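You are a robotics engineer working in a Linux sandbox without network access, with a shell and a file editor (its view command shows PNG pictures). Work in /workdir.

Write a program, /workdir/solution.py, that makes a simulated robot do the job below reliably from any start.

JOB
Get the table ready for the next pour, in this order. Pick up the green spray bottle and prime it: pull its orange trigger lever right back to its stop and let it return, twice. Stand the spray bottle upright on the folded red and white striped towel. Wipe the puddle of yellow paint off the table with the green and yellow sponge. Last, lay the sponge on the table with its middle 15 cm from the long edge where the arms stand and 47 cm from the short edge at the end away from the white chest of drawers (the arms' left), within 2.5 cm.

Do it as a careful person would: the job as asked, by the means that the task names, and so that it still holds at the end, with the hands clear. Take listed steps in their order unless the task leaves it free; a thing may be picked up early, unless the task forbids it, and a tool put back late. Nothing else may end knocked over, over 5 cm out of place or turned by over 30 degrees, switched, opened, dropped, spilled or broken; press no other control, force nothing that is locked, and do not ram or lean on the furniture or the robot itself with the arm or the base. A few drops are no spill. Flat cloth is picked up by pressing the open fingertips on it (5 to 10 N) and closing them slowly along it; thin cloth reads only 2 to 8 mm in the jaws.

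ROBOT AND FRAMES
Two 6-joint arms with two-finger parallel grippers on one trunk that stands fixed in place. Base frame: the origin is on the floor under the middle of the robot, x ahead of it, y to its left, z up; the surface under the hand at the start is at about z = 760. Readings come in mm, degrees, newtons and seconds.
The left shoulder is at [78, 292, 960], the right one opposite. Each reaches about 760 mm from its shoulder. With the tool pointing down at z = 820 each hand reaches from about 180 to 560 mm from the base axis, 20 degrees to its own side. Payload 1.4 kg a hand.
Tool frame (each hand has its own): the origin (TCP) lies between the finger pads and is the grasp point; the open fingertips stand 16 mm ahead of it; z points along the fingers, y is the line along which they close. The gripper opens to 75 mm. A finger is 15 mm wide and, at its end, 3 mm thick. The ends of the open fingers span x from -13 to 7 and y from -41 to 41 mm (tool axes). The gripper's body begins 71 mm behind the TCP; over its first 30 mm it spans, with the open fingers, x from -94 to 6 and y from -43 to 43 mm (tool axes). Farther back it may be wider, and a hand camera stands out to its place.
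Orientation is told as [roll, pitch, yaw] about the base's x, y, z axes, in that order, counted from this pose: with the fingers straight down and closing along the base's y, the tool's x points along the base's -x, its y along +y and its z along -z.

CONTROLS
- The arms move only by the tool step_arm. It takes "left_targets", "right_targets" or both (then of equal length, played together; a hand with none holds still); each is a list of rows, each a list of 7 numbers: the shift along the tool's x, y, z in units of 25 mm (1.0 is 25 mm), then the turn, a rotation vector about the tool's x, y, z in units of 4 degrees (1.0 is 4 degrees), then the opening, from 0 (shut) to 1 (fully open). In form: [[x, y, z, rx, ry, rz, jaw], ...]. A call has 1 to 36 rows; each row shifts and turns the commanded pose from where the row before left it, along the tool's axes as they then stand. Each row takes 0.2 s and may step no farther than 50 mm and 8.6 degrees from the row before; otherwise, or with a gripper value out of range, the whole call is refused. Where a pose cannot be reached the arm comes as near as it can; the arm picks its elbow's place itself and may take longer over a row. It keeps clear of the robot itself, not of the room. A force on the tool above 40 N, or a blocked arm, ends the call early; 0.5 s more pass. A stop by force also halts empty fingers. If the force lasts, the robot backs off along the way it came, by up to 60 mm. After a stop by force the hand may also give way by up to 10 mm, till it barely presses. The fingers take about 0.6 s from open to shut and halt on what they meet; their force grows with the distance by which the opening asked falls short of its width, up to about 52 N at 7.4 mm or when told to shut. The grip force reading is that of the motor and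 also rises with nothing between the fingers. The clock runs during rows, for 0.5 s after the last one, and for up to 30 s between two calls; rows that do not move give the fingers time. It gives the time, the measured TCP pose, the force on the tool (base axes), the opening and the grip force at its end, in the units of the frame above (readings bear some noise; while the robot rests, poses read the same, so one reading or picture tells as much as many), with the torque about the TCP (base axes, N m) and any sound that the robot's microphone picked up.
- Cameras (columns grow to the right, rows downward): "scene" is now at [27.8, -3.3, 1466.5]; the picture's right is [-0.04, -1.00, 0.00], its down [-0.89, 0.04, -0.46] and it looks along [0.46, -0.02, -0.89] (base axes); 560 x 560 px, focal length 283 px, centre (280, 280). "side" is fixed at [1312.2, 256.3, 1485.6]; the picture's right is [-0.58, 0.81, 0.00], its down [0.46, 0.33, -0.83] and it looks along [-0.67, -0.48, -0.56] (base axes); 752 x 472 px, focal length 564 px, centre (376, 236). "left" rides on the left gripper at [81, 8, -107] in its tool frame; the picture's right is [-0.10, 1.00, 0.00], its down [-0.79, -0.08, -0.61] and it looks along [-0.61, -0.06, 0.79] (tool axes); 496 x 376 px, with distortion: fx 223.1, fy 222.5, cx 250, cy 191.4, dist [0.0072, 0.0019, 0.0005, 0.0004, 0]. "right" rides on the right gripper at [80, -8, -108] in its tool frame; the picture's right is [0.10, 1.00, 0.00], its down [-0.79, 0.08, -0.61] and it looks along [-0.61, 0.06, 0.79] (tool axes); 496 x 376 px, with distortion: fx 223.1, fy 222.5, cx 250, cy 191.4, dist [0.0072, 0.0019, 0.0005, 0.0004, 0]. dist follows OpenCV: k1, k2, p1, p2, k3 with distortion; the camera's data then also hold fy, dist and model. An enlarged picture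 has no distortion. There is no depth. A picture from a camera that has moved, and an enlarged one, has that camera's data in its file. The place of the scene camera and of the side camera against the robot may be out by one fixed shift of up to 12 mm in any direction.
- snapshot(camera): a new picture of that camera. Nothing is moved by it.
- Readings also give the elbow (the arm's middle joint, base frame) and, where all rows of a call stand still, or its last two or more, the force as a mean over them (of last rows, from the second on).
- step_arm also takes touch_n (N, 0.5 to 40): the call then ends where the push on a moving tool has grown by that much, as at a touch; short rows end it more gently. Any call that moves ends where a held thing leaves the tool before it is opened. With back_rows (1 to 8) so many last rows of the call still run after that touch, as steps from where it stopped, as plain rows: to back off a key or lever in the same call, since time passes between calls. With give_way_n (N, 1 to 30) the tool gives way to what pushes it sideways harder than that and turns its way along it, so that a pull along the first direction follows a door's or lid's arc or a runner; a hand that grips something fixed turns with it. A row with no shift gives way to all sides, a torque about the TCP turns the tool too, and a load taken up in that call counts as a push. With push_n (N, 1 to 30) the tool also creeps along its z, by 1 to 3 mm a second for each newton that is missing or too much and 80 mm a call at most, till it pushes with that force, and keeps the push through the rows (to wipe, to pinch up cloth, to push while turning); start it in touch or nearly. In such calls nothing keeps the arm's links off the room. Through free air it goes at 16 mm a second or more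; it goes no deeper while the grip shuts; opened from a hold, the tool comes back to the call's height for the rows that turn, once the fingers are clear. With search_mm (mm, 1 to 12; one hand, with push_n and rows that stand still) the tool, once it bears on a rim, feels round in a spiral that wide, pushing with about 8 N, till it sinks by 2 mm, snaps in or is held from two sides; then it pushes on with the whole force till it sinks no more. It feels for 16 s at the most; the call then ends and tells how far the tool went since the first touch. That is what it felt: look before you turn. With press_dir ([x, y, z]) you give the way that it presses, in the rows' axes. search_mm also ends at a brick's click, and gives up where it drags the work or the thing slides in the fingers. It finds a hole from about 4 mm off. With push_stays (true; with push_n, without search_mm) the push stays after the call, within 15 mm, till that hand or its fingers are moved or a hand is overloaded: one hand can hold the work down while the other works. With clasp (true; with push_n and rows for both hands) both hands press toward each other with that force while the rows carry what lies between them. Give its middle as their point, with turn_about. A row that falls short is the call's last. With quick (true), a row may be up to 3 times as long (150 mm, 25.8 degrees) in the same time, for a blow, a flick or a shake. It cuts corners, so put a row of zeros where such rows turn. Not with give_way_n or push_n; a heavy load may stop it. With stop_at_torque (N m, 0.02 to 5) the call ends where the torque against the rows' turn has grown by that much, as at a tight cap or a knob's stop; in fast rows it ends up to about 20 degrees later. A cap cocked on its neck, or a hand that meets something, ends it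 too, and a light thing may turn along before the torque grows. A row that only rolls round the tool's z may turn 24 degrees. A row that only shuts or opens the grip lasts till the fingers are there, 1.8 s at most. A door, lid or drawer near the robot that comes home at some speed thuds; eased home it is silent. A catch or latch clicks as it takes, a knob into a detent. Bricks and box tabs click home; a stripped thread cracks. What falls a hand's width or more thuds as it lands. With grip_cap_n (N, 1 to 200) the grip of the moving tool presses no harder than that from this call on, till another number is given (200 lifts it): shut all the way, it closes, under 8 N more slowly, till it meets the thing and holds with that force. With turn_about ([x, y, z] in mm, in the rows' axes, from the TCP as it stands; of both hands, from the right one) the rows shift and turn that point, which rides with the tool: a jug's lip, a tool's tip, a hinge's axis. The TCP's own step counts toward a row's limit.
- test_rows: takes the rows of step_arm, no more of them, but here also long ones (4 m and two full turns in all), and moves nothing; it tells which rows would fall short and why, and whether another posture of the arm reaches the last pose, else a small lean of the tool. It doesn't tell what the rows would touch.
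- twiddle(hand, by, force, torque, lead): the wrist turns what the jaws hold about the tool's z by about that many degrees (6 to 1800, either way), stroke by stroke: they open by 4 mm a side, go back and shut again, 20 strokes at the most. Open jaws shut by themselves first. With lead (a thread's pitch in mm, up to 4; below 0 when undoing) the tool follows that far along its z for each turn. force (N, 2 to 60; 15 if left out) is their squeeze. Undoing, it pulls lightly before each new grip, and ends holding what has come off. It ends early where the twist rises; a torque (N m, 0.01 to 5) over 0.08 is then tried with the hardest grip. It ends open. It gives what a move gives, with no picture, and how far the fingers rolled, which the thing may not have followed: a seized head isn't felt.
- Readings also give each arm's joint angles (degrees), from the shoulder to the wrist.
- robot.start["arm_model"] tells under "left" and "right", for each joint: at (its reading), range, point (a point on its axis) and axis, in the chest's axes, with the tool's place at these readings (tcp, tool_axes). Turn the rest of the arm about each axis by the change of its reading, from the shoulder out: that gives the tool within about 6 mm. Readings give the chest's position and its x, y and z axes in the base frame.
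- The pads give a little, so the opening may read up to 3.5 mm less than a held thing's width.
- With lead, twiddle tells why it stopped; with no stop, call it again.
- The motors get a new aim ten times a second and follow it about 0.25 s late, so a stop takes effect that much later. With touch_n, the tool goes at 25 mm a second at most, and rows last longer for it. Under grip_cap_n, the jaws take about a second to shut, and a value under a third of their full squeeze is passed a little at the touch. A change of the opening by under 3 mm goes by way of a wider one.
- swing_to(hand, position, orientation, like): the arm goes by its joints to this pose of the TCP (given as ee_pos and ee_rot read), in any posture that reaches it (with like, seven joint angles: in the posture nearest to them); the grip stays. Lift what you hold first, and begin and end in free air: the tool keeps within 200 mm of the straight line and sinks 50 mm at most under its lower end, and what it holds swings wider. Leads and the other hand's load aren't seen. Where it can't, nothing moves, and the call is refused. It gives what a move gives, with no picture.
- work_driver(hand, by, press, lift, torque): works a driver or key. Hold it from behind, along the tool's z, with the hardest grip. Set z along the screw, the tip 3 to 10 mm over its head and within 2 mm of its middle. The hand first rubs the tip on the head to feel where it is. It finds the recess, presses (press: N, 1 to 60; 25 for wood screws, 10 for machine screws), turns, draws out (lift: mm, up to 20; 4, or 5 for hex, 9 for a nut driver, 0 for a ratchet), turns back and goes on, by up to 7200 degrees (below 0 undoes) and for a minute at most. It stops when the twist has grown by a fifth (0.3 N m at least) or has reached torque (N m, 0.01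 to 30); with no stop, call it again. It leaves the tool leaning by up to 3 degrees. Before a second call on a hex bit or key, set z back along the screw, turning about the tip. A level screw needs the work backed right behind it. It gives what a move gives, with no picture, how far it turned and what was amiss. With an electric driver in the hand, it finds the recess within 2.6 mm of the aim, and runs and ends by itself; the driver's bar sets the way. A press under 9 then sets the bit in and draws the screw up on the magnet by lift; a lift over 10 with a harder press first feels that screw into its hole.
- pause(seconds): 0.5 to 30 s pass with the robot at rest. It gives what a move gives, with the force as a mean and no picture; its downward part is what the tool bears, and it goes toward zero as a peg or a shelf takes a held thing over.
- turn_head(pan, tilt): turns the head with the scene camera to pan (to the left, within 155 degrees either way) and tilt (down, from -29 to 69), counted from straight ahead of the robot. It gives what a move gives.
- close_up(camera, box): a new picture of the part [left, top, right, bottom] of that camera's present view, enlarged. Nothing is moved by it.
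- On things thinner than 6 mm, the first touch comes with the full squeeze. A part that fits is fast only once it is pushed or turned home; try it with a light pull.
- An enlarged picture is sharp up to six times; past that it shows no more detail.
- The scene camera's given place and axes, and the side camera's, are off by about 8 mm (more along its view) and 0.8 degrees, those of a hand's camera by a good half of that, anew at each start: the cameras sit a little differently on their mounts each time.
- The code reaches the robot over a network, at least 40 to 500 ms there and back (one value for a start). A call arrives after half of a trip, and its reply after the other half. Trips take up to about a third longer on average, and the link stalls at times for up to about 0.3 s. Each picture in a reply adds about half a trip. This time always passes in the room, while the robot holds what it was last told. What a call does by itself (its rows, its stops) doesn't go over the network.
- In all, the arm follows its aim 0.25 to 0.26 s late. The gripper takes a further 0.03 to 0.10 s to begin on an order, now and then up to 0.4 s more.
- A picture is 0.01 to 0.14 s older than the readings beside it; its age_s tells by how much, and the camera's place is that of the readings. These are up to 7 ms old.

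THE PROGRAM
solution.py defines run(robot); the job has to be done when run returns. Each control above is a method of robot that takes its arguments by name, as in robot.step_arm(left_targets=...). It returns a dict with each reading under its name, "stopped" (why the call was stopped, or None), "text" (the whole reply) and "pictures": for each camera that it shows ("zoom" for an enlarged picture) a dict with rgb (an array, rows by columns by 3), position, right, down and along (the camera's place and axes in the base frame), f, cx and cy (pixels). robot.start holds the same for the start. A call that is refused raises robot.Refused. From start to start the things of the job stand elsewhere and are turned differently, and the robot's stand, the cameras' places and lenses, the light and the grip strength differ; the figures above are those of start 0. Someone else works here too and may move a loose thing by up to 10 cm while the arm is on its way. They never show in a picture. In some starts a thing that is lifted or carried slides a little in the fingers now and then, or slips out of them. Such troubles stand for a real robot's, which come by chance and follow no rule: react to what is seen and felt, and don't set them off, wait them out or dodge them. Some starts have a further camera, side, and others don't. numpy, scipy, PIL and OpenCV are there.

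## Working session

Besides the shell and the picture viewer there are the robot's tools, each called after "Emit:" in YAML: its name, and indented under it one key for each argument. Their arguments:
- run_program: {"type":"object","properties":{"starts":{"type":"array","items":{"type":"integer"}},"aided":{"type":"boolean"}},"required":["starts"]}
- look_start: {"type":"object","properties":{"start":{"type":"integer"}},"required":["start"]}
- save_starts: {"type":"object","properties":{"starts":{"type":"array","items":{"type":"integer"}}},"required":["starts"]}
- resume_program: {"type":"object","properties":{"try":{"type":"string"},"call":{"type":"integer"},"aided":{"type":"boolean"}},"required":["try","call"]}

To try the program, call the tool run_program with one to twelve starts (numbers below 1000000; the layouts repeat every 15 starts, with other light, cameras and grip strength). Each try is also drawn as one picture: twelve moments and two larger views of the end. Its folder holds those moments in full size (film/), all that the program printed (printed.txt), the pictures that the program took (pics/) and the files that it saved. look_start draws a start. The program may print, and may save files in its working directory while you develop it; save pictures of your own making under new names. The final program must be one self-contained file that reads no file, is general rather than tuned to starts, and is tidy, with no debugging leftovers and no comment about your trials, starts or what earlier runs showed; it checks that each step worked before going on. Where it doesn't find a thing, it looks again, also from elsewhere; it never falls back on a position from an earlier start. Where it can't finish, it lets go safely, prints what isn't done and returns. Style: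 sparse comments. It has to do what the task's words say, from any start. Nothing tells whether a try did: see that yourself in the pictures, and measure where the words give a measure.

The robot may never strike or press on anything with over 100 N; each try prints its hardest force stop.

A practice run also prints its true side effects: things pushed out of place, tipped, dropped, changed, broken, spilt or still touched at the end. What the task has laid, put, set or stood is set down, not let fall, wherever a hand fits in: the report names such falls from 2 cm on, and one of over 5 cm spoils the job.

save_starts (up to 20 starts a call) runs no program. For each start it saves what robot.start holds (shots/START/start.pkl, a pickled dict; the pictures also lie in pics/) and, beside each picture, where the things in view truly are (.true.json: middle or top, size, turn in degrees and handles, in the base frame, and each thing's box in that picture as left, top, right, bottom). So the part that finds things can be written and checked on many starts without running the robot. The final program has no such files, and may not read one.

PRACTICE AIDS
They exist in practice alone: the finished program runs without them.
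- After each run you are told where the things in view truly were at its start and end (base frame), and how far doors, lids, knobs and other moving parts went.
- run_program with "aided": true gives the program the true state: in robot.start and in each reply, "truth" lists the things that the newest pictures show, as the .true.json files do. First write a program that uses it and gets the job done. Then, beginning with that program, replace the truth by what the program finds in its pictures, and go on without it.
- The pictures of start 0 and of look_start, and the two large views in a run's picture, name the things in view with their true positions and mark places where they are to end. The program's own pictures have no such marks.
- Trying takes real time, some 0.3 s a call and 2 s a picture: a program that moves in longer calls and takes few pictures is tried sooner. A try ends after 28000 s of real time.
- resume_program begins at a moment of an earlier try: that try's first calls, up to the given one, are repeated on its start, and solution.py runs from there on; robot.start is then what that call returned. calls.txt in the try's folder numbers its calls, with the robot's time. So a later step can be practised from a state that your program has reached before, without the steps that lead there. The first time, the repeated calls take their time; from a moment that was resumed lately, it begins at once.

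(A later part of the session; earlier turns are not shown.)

Emit:
run_program:
  starts: [0,1,6,9]
  aided: true

```text
start 0: the program ran to its end; ended at 239 s after 127 calls; force stops 0; side effects: none; picture: runs/011_start0/film.png
truly, at the start (base frame, mm): small spray bottle middle [489.0, 43.0, 872.0], turned -145.0 degrees; small spray bottle trigger middle [514.0, 61.0, 940.0], turned to -0.0 degrees (shut 0.0, open 20.0); folded tea towel middle [625.0, -235.0, 768.0], turned 18.0 degrees; sponge middle [293.0, 140.0, 776.0]; table front edge top [605.0, -244.0, 760.0], turned -45.0 degrees; stand cup middle [540.0, 291.0, 786.0], turned -35.0 degrees; dryer switch middle [254.0, 507.0, 788.0], slid to -0.0 (shut 0.0, open 16.0); hair dryer middle [286.0, 482.0, 789.0], turned -58.0 degrees
truly, at the end (base frame, mm): small spray bottle middle [629.0, -230.0, 889.0], turned -158.0 degrees; small spray bottle trigger middle [657.0, -219.0, 957.0], turned to -0.0 degrees (shut 0.0, open 20.0); folded tea towel middle [625.0, -235.0, 768.0], turned 18.0 degrees; sponge middle [309.0, 92.0, 776.0]; table front edge top [605.0, -244.0, 760.0], turned -45.0 degrees; stand cup middle [540.0, 291.0, 786.0], turned -35.0 degrees; hair dryer middle [286.0, 482.0, 789.0], turned -58.0 degrees
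truly, parts that move: small spray bottle trigger turns from 0 (shut) to 20 (open) degrees: -0 at the start, -0 to 20 on the way, -0 at the end; dryer switch slides from 0 (shut) to 16 (open) mm: -0 at the start, -0 to -0 on the way, -0 at the end; teal paint bottle nozzle turns from 0 (shut) to 180 (open) degrees: 0 at the start, 0 to 0 on the way, 0 at the end; gold paint bottle nozzle turns from 0 (shut) to 180 (open) degrees: -0 at the start, -0 to -0 on the way, -0 at the end; cream paint bottle nozzle turns from 0 (shut) to 180 (open) degrees: 0 at the start, 0 to 0 on the way, 0 at the end
th-mine [-0.5  1.1  0.4] tilt None [np.float64(0.0)]
[82 123s] sponge grasp [-177.3    0.    31.3] 11.965906309238761
[82 123s]   travel left 2 35
[84 141s]   steer left sponge [ 1.2 -9.6  4.8] [-2.1 -2.4  0.1] 0.99
[85 143s]    settle left 2.8 0.2
[86 144s]    settle left 1.7 0.3
[87 144s]   steer left sponge [ 0.4 -0.8  0.1] [-0.6 -0.2 -0. ] 1.0
[87 144s]   miss 42 [1.9 0.7 0. ]
[88 146s]    settle left 1.7 0.2
[89 146s]   steer left sponge [-0.4 -1.5 -1.1] [-0.4 -0.1 -0.2] 0.98
[89 146s]   miss 0 [1.4 0.2 0.7]
[91 151s]   hold left 43.8 [ 1.6 -0.3  8.6] [-0. -1. -0.] 0.74
[93 156s] rub 224.97014650357465 13.487417592767002
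[95 166s]    settle left 3.0 0.2
[96 166s]   hold left 42.2 [ 2.7 -0.4 12.1] [-0.2 -0.7 -0. ] 0.62
[99 175s]   stroke [-25.5  21.1  -7.6] [-6.9  4.8  5.3] 38.9
[99 175s]      truth-mine [8.6 6.1 8.6] tilt None [np.float64(7.0)]
[100 176s]   stroke [-9.4 23.9 -7.7] [1.4 3.2 5. ] 38.8
[100 176s]      truth-mine [9.3 8.2 8.7] tilt None [np.float64(5.1)]
[101 180s]   stroke [ 3.5 -4.4 -7.2] [ 3.8 -2.4  0.2] 39.2
[101 180s]      truth-mine [8.4 2.3 7.2] tilt None [np.float64(1.3)]
[102 182s]   stroke [-3.2 -5.7 -7.3] [-4.  -1.2  3.1] 39.2
[102 182s]      truth-mine [7.3 0.8 7.3] tilt None [np.float64(1.5)]
[103 186s]   stroke [-26.4  22.5  -7.8] [-6.   4.5  4.8] 35.6
[103 186s]      truth-mine [9.5 6.7 8.8] tilt None [np.float64(7.5)]
[104 187s]   stroke [-25.3   9.4  -8. ] [-6.9  2.7  5.5] 35.7
[104 187s]      truth-mine [7.7 2.  9. ] tilt None [np.float64(6.0)]
[105 191s]   stroke [ 1.9 -6.1 -6.7] [ 4.3 -2.8  1.4] 36.1
[105 191s]      truth-mine [8.5 0.3 7.7] tilt None [np.float64(1.4)]
[106 193s]   stroke [ 0.5  1.4 -6.6] [1.4 0.9 1.6] 36.1
[106 193s]      truth-mine [9.6 4.7 7.6] tilt None [np.float64(0.3)]
[107 197s]   stroke [-18.1  14.2  -8.4] [-6.2  4.4  4.9] 35.8
[107 197s]      truth-mine [9.2 7.1 8.4] tilt None [np.float64(4.7)]
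[108 201s]   stroke [ 3.7 -6.3 -6.9] [ 3.7 -3.3  0.9] 35.8
[108 201s]      truth-mine [8.5 1.4 7.9] tilt None [np.float64(1.4)]
[113 208s] aside [353.  253.1 796. ] 45 []
[116 218s]   hold left 35.8 [ 2.7 -0.6 13.7] [-0.2  0.3  0.4] 0.53
[117 220s]    settle left 0.4 0.3
[119 224s]   put [-1.3  1.4 -1.8] 0.3 [-0.2 -0.2  2.2]
[119 224s]      truth-mine [-0.5  2.6  3.8] tilt None [np.float64(0.3)]
[123 231s]   travel left 2 35
[127 237s] find sponge [309.3  91.1 775.5] 136 0 1.0
[127 237s]      truth-mine [-0.3  0.9  0.5] tilt None [np.float64(0.0)]
[127 237s] sponge off 4.789044118782514
[127 237s] Done.

start 1: the program ran to its end; ended at 267 s after 153 calls; force stops 0; side effects: none; picture: runs/011_start1/film.png
truly, at the start (base frame, mm): small spray bottle middle [405.0, 26.0, 872.0], turned -58.0 degrees; small spray bottle trigger middle [388.0, 52.0, 940.0], turned to -0.0 degrees (shut 0.0, open 20.0); folded tea towel middle [641.0, -161.0, 768.0], turned 21.0 degrees; sponge middle [286.0, 170.0, 776.0]; table front edge top [605.0, -173.0, 760.0], turned -45.0 degrees; stand cup middle [540.0, 361.0, 786.0], turned -35.0 degrees; hair dryer middle [286.0, 552.0, 789.0], turned -58.0 degrees
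truly, at the end (base frame, mm): small spray bottle middle [642.0, -155.0, 889.0], turned -171.0 degrees; small spray bottle trigger middle [673.0, -150.0, 957.0], turned to -0.0 degrees (shut 0.0, open 20.0); folded tea towel middle [641.0, -161.0, 768.0], turned 21.0 degrees; sponge middle [309.0, 164.0, 776.0]; table front edge top [605.0, -173.0, 760.0], turned -45.0 degrees; stand cup middle [540.0, 361.0, 786.0], turned -35.0 degrees
truly, parts that move: small spray bottle trigger turns from 0 (shut) to 20 (open) degrees: -0 at the start, -0 to 20 on the way, -0 at the end
0.4] tilt None [np.float64(0.0)]
[111 167s] sponge grasp [-178.5    0.    23.5] 10.277510129204558
[111 167s]   travel left 2 35
[113 183s]   steer left sponge [ 1.2 -5.2 -0.3] [ 0.2 -1.2 -3.7] 0.99
[114 185s]    settle left 0.2 0.2
[115 185s]   steer left sponge [-0.1 -0.2 -0.2] [-0.2 -0.2 -0. ] 1.0
[115 185s]   miss 42 [0.2 0.  0.3]
[116 187s]    settle left 1.4 0.2
[117 187s]   steer left sponge [-0.6 -0.5 -0. ] [-0.4 -0.1 -0. ] 0.98
[117 187s]   miss 0 [0.5 0.4 0.5]
[119 192s]   hold left 44.6 [ 0.6 -0.5  6.5] [-0.  -1.  -0.2] 0.73
[121 196s] rub 114.89372978749486 10.650957882917936
[122 200s]    settle left 1.3 0.3
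[123 200s]   hold left 40.4 [ 1.6 -0.7 10.4] [-0.1  0.2 -0. ] 0.63
[126 208s]   stroke [-18.2  16.9  -7.5] [-10.2   4.8   5.4] 40.5
[126 208s]      truth-mine [-5.1  2.4  7.5] tilt None [np.float64(5.1)]
[127 209s]   stroke [-6.3 17.6 -7.2] [4.  1.2 5.3] 40.5
[127 209s]      truth-mine [-4.3  4.3  7.2] tilt None [np.float64(3.4)]
[128 213s]   stroke [ 5.5 -4.8 -6.3] [ 2.6 -2.6  1.6] 40.5
[128 213s]      truth-mine [-3.3 -3.1  6.3] tilt None [np.float64(1.2)]
[129 215s]   stroke [-5.6 -6.8 -7.2] [-3.8 -2.6  4.5] 40.5
[129 215s]      truth-mine [-3.9 -3.8  7.2] tilt None [np.float64(1.8)]
[130 219s]   stroke [-23.4  18.3  -7.5] [-5.2  4.   6.2] 40.4
[130 219s]      truth-mine [-4.9  3.   8.5] tilt None [np.float64(6.1)]
[131 220s]   stroke [-32.6   9.4  -7. ] [-8.3  1.3  5.5] 40.2
[131 220s]      truth-mine [-5.4  0.2  8. ] tilt None [np.float64(7.2)]
[132 224s]   stroke [ 5.4 -6.3 -7. ] [ 5.7 -3.   1.4] 40.3
[132 224s]      truth-mine [-3.5 -3.9  7. ] tilt None [np.float64(1.8)]
[133 225s]   stroke [ 8.2  1.5 -6.3] [6.9 0.6 0.2] 40.3
[133 225s]      truth-mine [-3.6 -0.   6.3] tilt None [np.float64(1.7)]
[134 229s]   stroke [-19.   14.6  -7.3] [-5.3  3.2  5.6] 40.6
[134 229s]      truth-mine [-4.3  3.7  7.3] tilt None [np.float64(4.6)]
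[135 233s]   stroke [ 5.3 -3.6 -6.9] [ 3.1 -1.9  0.9] 40.5
[135 233s]      truth-mine [-3.7 -2.9  6.9] tilt None [np.float64(1.5)]
[140 240s] aside [353.3 323.2 796. ] 45 []
[142 244s]   hold left 40.5 [ 1.5 -0.8 10.7] [-0.  -0.2 -0. ] 0.61
[143 245s]    settle left 0.9 0.3
[145 250s]   put [-1.2  0.9 -2.8] 0.2 [-0.6  0.3  2.9]
[145 250s]      truth-mine [-1.1  1.1  3.8] tilt None [np.float64(0.2)]
[149 260s]   travel left 2 35
[153 265s] find sponge [309.  162.1 775.4] 135 0 0.99
[153 265s]      truth-mine [-0.   1.9  0.6] tilt None [np.float64(0.0)]
[153 265s] sponge off 2.5180111111097445
[153 265s] Done.

start 6: the program ran to its end; ended at 294 s after 166 calls; force stops 0; side effects: none; picture: runs/011_start6/film.png
truly, at the start (base frame, mm): small spray bottle middle [451.0, 31.0, 872.0], turned -51.0 degrees; small spray bottle trigger middle [432.0, 54.0, 940.0], turned to -0.0 degrees (shut 0.0, open 20.0); folded tea towel middle [441.0, -270.0, 768.0], turned 177.0 degrees; sponge middle [377.0, 203.0, 776.0]; table front edge top [405.0, -250.0, 760.0], turned -90.0 degrees
truly, at the end (base frame, mm): small spray bottle middle [434.0, -272.0, 889.0], turned 50.0 degrees; small spray bottle trigger middle [414.0, -296.0, 957.0], turned to -0.0 degrees (shut 0.0, open 20.0); folded tea towel middle [441.0, -270.0, 768.0], turned 177.0 degrees; sponge middle [431.0, 195.0, 776.0]; table front edge top [405.0, -250.0, 760.0], turned -90.0 degrees
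truly, parts that move: small spray bottle trigger turns from 0 (shut) to 20 (open) degrees: -0 at the start, -0 to 20 on the way, -0 at the end; teal paint bottle nozzle turns from 0 (shut) to 180 (open) degrees: 0 at the start, 0 to 0 on the way, 0 at the end; gold paint bottle nozzle turns from 0 (shut) to 180 (open) degrees: -0 at the start, -0 to -0 on the way, -0 at the end; green paint bottle nozzle turns from 0 (shut) to 180 (open) degrees: 0 at the start, 0 to 0 on the way, 0 at the end
[-173.9    0.    46.6] 21.07167775025286
[120 181s]   travel left 2 35
[122 198s]   steer left sponge [-3.5  4.8 -4.3] [0.6 2.4 1.8] 1.0
[123 200s]    settle left 2.2 0.1
[124 201s]    settle left 1.0 0.3
[125 201s]   steer left sponge [ 0.4 -0.3  0. ] [-0.1 -0.1  0.1] 1.0
[125 201s]   miss 42 [0.6 1.1 0.4]
[126 203s]    settle left 1.7 0.0
[127 203s]   steer left sponge [-0.4 -0.9  0.1] [-0.3 -0.1 -0. ] 1.0
[127 203s]   miss 0 [2.5 0.4 0.1]
[129 208s]   hold left 43.8 [ 2.8 -0.4  5.7] [-0.5 -0.8 -0.2] 0.8
[131 212s] rub 170.42553712367496 21.10159701749248
[133 221s]    settle left 2.0 0.2
[134 221s]   hold left 42.0 [ 4.  -0.1  8.6] [ 0.  -0.1 -0.2] 0.64
[137 230s]   stroke [ 2.5 27.5 -4.3] [-9.6  8.4  8.8] 38.0
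[137 230s]      truth-mine [-2.6  4.5  4.3] tilt None [np.float64(4.4)]
[138 231s]   stroke [14.6 14.9 -4. ] [7.8 0.2 3.2] 38.2
[138 231s]      truth-mine [-3.2  4.1  4. ] tilt None [np.float64(3.6)]
[139 235s]   stroke [  5.7 -25.8  -3.9] [ 4.1 -4.3  2.8] 36.5
[139 235s]      truth-mine [-5.1 -3.7  4.9] tilt None [np.float64(4.5)]
[140 236s]   stroke [-12.1 -20.5  -4.7] [-9.4 -2.6  7.3] 36.5
[140 236s]      truth-mine [-5.8 -4.   5.7] tilt None [np.float64(3.9)]
[141 241s]   stroke [-1.9 33.5 -4.1] [-5.7  5.9  6.1] 33.3
[141 241s]      truth-mine [-3.2  4.5  4.1] tilt None [np.float64(5.8)]
[142 242s]   stroke [-15.9  26.4  -4.7] [-9.9  6.5 10. ] 33.3
[142 242s]      truth-mine [-4.6  3.6  4.7] tilt None [np.float64(6.4)]
[143 246s]   stroke [  2.3 -29.   -3.8] [ 1.9 -5.   3. ] 33.4
[143 246s]      truth-mine [-5.7 -3.5  4.8] tilt None [np.float64(4.8)]
[144 247s]   stroke [  9.2 -14.9  -4.1] [ 8.6 -1.5  1.8] 34.0
[144 247s]      truth-mine [-4.1 -2.6  5.1] tilt None [np.float64(3.3)]
[145 252s]   stroke [ 3.5 24.3 -4.4] [-5.8  6.   6.3] 34.0
[145 252s]      truth-mine [-3.6  4.7  4.4] tilt None [np.float64(3.7)]
[146 256s]   stroke [  4.1 -26.5  -3.6] [ 6.3 -5.4  3. ] 33.4
[146 256s]      truth-mine [-5.  -4.   4.6] tilt None [np.float64(4.4)]
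[151 262s] aside [578.8 277.7 796. ] 45 []
[154 272s]   hold left 33.7 [ 3.2 -0.5 11. ] [-0.1  0.5 -0.2] 0.56
[155 273s]    settle left 3.7 0.3
[156 274s]    settle left 1.6 0.6
[158 279s]   put [-1.5 -0.  -2.7] 0.3 [-1.6  0.6  1.8]
[158 279s]      truth-mine [0.5 2.9 4.7] tilt None [np.float64(0.3)]
[162 286s]   travel left 2 35
[166 292s] find sponge [429.4 194.1 775.5] 89 0 1.0
[166 292s]      truth-mine [1.6 0.9 0.5] tilt None [np.float64(0.0)]
[166 292s] sponge off 4.976515371134023
[166 292s] Done.

start 9: the program ran to its end; ended at 282 s after 146 calls; force stops 0; side effects: none; picture: runs/011_start9/film.png
truly, at the start (base frame, mm): small spray bottle middle [412.0, 0.0, 872.0], turned 0.0 degrees; small spray bottle trigger middle [381.0, 0.0, 940.0], turned to -0.0 degrees (shut 0.0, open 20.0); folded tea towel middle [298.0, -172.0, 768.0], turned -111.0 degrees; sponge middle [328.0, 93.0, 776.0]; table front edge top [305.0, -300.0, 760.0], turned -90.0 degrees; stand cup middle [638.0, 123.0, 786.0], turned -80.0 degrees; teal paint bottle middle [674.0, -208.0, 870.0], turned -91.0 degrees
truly, at the end (base frame, mm): small spray bottle middle [286.0, -177.0, 889.0], turned 60.0 degrees; small spray bottle trigger middle [270.0, -203.0, 957.0], turned to -0.0 degrees (shut 0.0, open 20.0); folded tea towel middle [298.0, -172.0, 768.0], turned -111.0 degrees; sponge middle [332.0, 150.0, 776.0]; table front edge top [305.0, -300.0, 760.0], turned -90.0 degrees; green paint bottle middle [673.0, -341.0, 870.0], turned -91.0 degrees; dark blue paint bottle middle [675.0, -391.0, 870.0], turned -92.0 degrees; cream paint bottle middle [674.0, -297.0, 870.0], turned -91.0 degrees; gold paint bottle middle [673.0, -252.0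, 870.0], turned -91.0 degrees; teal paint bottle middle [674.0, -208.0, 870.0], turned -91.0 degrees
truly, parts that move: small spray bottle trigger turns from 0 (shut) to 20 (open) degrees: -0 at the start, -0 to 20 on the way, -0 at the end; teal paint bottle nozzle turns from 0 (shut) to 180 (open) degrees: 0 at the start, 0 to 0 on the way, 0 at the end; gold paint bottle nozzle turns from 0 (shut) to 180 (open) degrees: -0 at the start, -0 to -0 on the way, -0 at the end; cream paint bottle nozzle turns from 0 (shut) to 180 (open) degrees: 0 at the start, 0 to 0 on the way, 0 at the end
[99 175s]   steer left sponge [-2.9  2.4 -2.9] [-0.1  1.2  0.1] 0.99
[100 177s]    settle left 1.4 0.3
[101 177s]   steer left sponge [-0.4 -0.7 -0.1] [-0.3  0.  -0.1] 1.0
[101 177s]   miss 42 [0.3 0.9 1.2]
[102 179s]    settle left 2.4 0.2
[103 181s]    settle left 1.4 0.5
[104 181s]   steer left sponge [0.9 0.4 0.4] [-0.5  0.2  0. ] 0.98
[104 181s]   miss 0 [1.2 1.3 0.8]
[106 186s]   hold left 43.4 [-0.4 -0.4  7.6] [ 0.4 -0.7 -0.2] 0.78
[108 191s] rub 170.29137062781476 20.478817805212287
[110 201s]    settle left 0.9 0.2
[111 201s]   hold left 40.2 [ 1.2 -0.2 11.3] [-0.1 -0.8  0.5] 0.59
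[114 210s]   stroke [ 1.  19.6 -6.4] [-3.6  6.3  6.2] 40.5
[114 210s]      truth-mine [-2.8  3.9  6.4] tilt None [np.float64(3.5)]
[115 211s]   stroke [10.2 11.7 -5.8] [ 5.8 -1.3  2.6] 40.5
[115 211s]      truth-mine [-2.2  2.8  5.8] tilt None [np.float64(2.5)]
[116 215s]   stroke [ -1.2 -10.7  -7. ] [ 2.7 -4.1  1. ] 40.3
[116 215s]      truth-mine [-3.8 -3.3  7. ] tilt None [np.float64(1.9)]
[117 217s]   stroke [-14.6  -8.4  -7.8] [-7.2 -0.7  7.3] 40.3
[117 217s]      truth-mine [-5.1 -2.6  7.8] tilt None [np.float64(3.2)]
[118 221s]   stroke [-5.5 36.4 -6.1] [-5.7  7.1  7.7] 30.0
[118 221s]      truth-mine [-2.3  3.1  7.1] tilt None [np.float64(7.7)]
[119 222s]   stroke [-11.1  17.9  -7.1] [-7.8  6.2  7.8] 30.3
[119 222s]      truth-mine [-4.5  1.6  7.1] tilt None [np.float64(4.2)]
[120 226s]   stroke [ -1.1 -11.6  -5.7] [ 3.4 -3.6  2. ] 30.3
[120 226s]      truth-mine [-4.4 -3.4  6.7] tilt None [np.float64(2.2)]
[121 228s]   stroke [ 6.  -5.5 -4.9] [ 5.1 -0.4  1.1] 30.2
[121 228s]      truth-mine [-2.7 -1.5  5.9] tilt None [np.float64(1.7)]
[122 232s]   stroke [ 1.5 20.  -6.3] [-3.6  6.5  4.7] 30.3
[122 232s]      truth-mine [-2.2  2.5  6.3] tilt None [np.float64(3.1)]
[123 236s]   stroke [ -0.9 -12.7  -5.8] [ 3.4 -4.7  2.8] 30.3
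[123 236s]      truth-mine [-4.8 -3.3  6.8] tilt None [np.float64(2.2)]
[128 243s] aside [480.5 228.2 796. ] 45 []
[131 253s]   hold left 30.0 [ 1.2 -0.6 14.2] [0.1 0.1 0. ] 0.47
[132 255s]    settle left 3.2 0.1
[133 256s]    settle left 2.3 0.7
[134 257s]    settle left 2.6 0.5
[135 258s]    settle left 3.4 0.8
[138 264s]   put [-1.7  2.1 -2.6] 0.4 [-0.7 -0.9  2.1]
[138 264s]      truth-mine [0.3 2.5 5.6] tilt None [np.float64(0.4)]
[142 272s]   travel left 2 35
[146 279s] find sponge [332.1 148.9 775.5] 90 0 1.0
[146 279s]      truth-mine [-0.1  1.1  0.5] tilt None [np.float64(0.0)]
[146 279s] sponge off 5.535235593399703
[146 279s] Done.
```

```bash
cd /workdir/dev; cat build.sh; wc -l p_*.py; cat p_dbg.py; ls ../runs | tail
```

```text
#!/bin/bash
cd /workdir/dev
if [ "$1" = final ]; then cat p_cam.py p_fit.py p_arm.py p_see.py p_job.py | grep -v '#D$' > ../solution.py
else cat p_cam.py p_fit.py p_arm.py p_see.py p_dbg.py p_job.py $1 > ../solution.py; fi
python3 -c "import runpy;runpy.run_path('/workdir/solution.py')"
  247 p_arm.py
  143 p_cam.py
   46 p_dbg.py
  135 p_fit.py
  593 p_job.py
  274 p_see.py
 1438 total

import pickle, os, time
np.set_printoptions(precision=1, suppress=True, linewidth=170)
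LAST = {}
RESUME = None
COUNT = [0]
class Logged:
    def __init__(self, robot):
        self.robot, self.start, self.Refused = robot, robot.start, robot.Refused
        self.past = []
        if RESUME and not os.environ.get('REPLAY'):
            f = open(f'/workdir/runs/{RESUME[0]}/log.pkl', 'rb')
            self.past = [pickle.load(f) for _ in range(RESUME[1] + 1)]
            self.start = self.past.pop(0)[2]
        self.f = open('log.pkl', 'wb') if not os.environ.get('REPLAY') else None
        self.put(('start', {}, dict(self.start)))
    def put(self, x):
        LAST.update(x[2])
        if self.f: pickle.dump(x, self.f); self.f.flush()
    def __getattr__(self, name):
        def call(**k):
            if self.past:
                n, _, r = self.past.pop(0); assert n == name, (n, name, COUNT)
            else: r = getattr(self.robot, name)(**k)
            COUNT[0] += 1
            self.put((name, k, r))
            if r.get('stopped'): print('STOPPED', COUNT[0], r['text'][:400])
            return r
        return call
_print = print
def print(*a, **k):
    if not RESUME or COUNT[0] >= RESUME[1]: _print(f"[{COUNT[0]} {LAST.get('time_s', 0):.0f}s]", *a, **k)
def show(shape, v, pose):
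    im = v.rgb.copy()
    if pose is not None:
        P, N, names = shape.outline(v, pose, 2)
        for p in v.project(pose[0] + P @ pose[1].T): cv2.circle(im, (int(p[0]), int(p[1])), 1, (255, 0, 255), -1)
    cv2.putText(im, str(COUNT[0]), (5, 25), 0, .9, (255, 255, 0), 2)
    os.makedirs('ov', exist_ok=True); cv2.imwrite(f'ov/{COUNT[0]:03d}.jpg', im[:, :, ::-1])
def T(name): return next((t for t in LAST.get('truth') or [] if t['name'] == name), None)
def truth(shape, *poses):
    t = T('small spray bottle' if shape is BOTTLE else 'sponge')
    if t: print('     truth-mine', *[np.array(t['centre']) - p[0] - p[1] @ ([9, 0, 112.4] if shape is BOTTLE else [0, 0, 0]) for p in poses], 'tilt', t.get('tilt'), [round(lean(p), 1) for p in poses])
def trig():
    t = T('small spray bottle trigger')
    if t: print('     trigger', {k: v for k, v in t.items() if k not in ('corners', 'box', 'name', 'size')})
005_start5
006_start5
007_start5
008_start5
009_start5
010_start5
011_start0
011_start1
011_start6
011_start9
```

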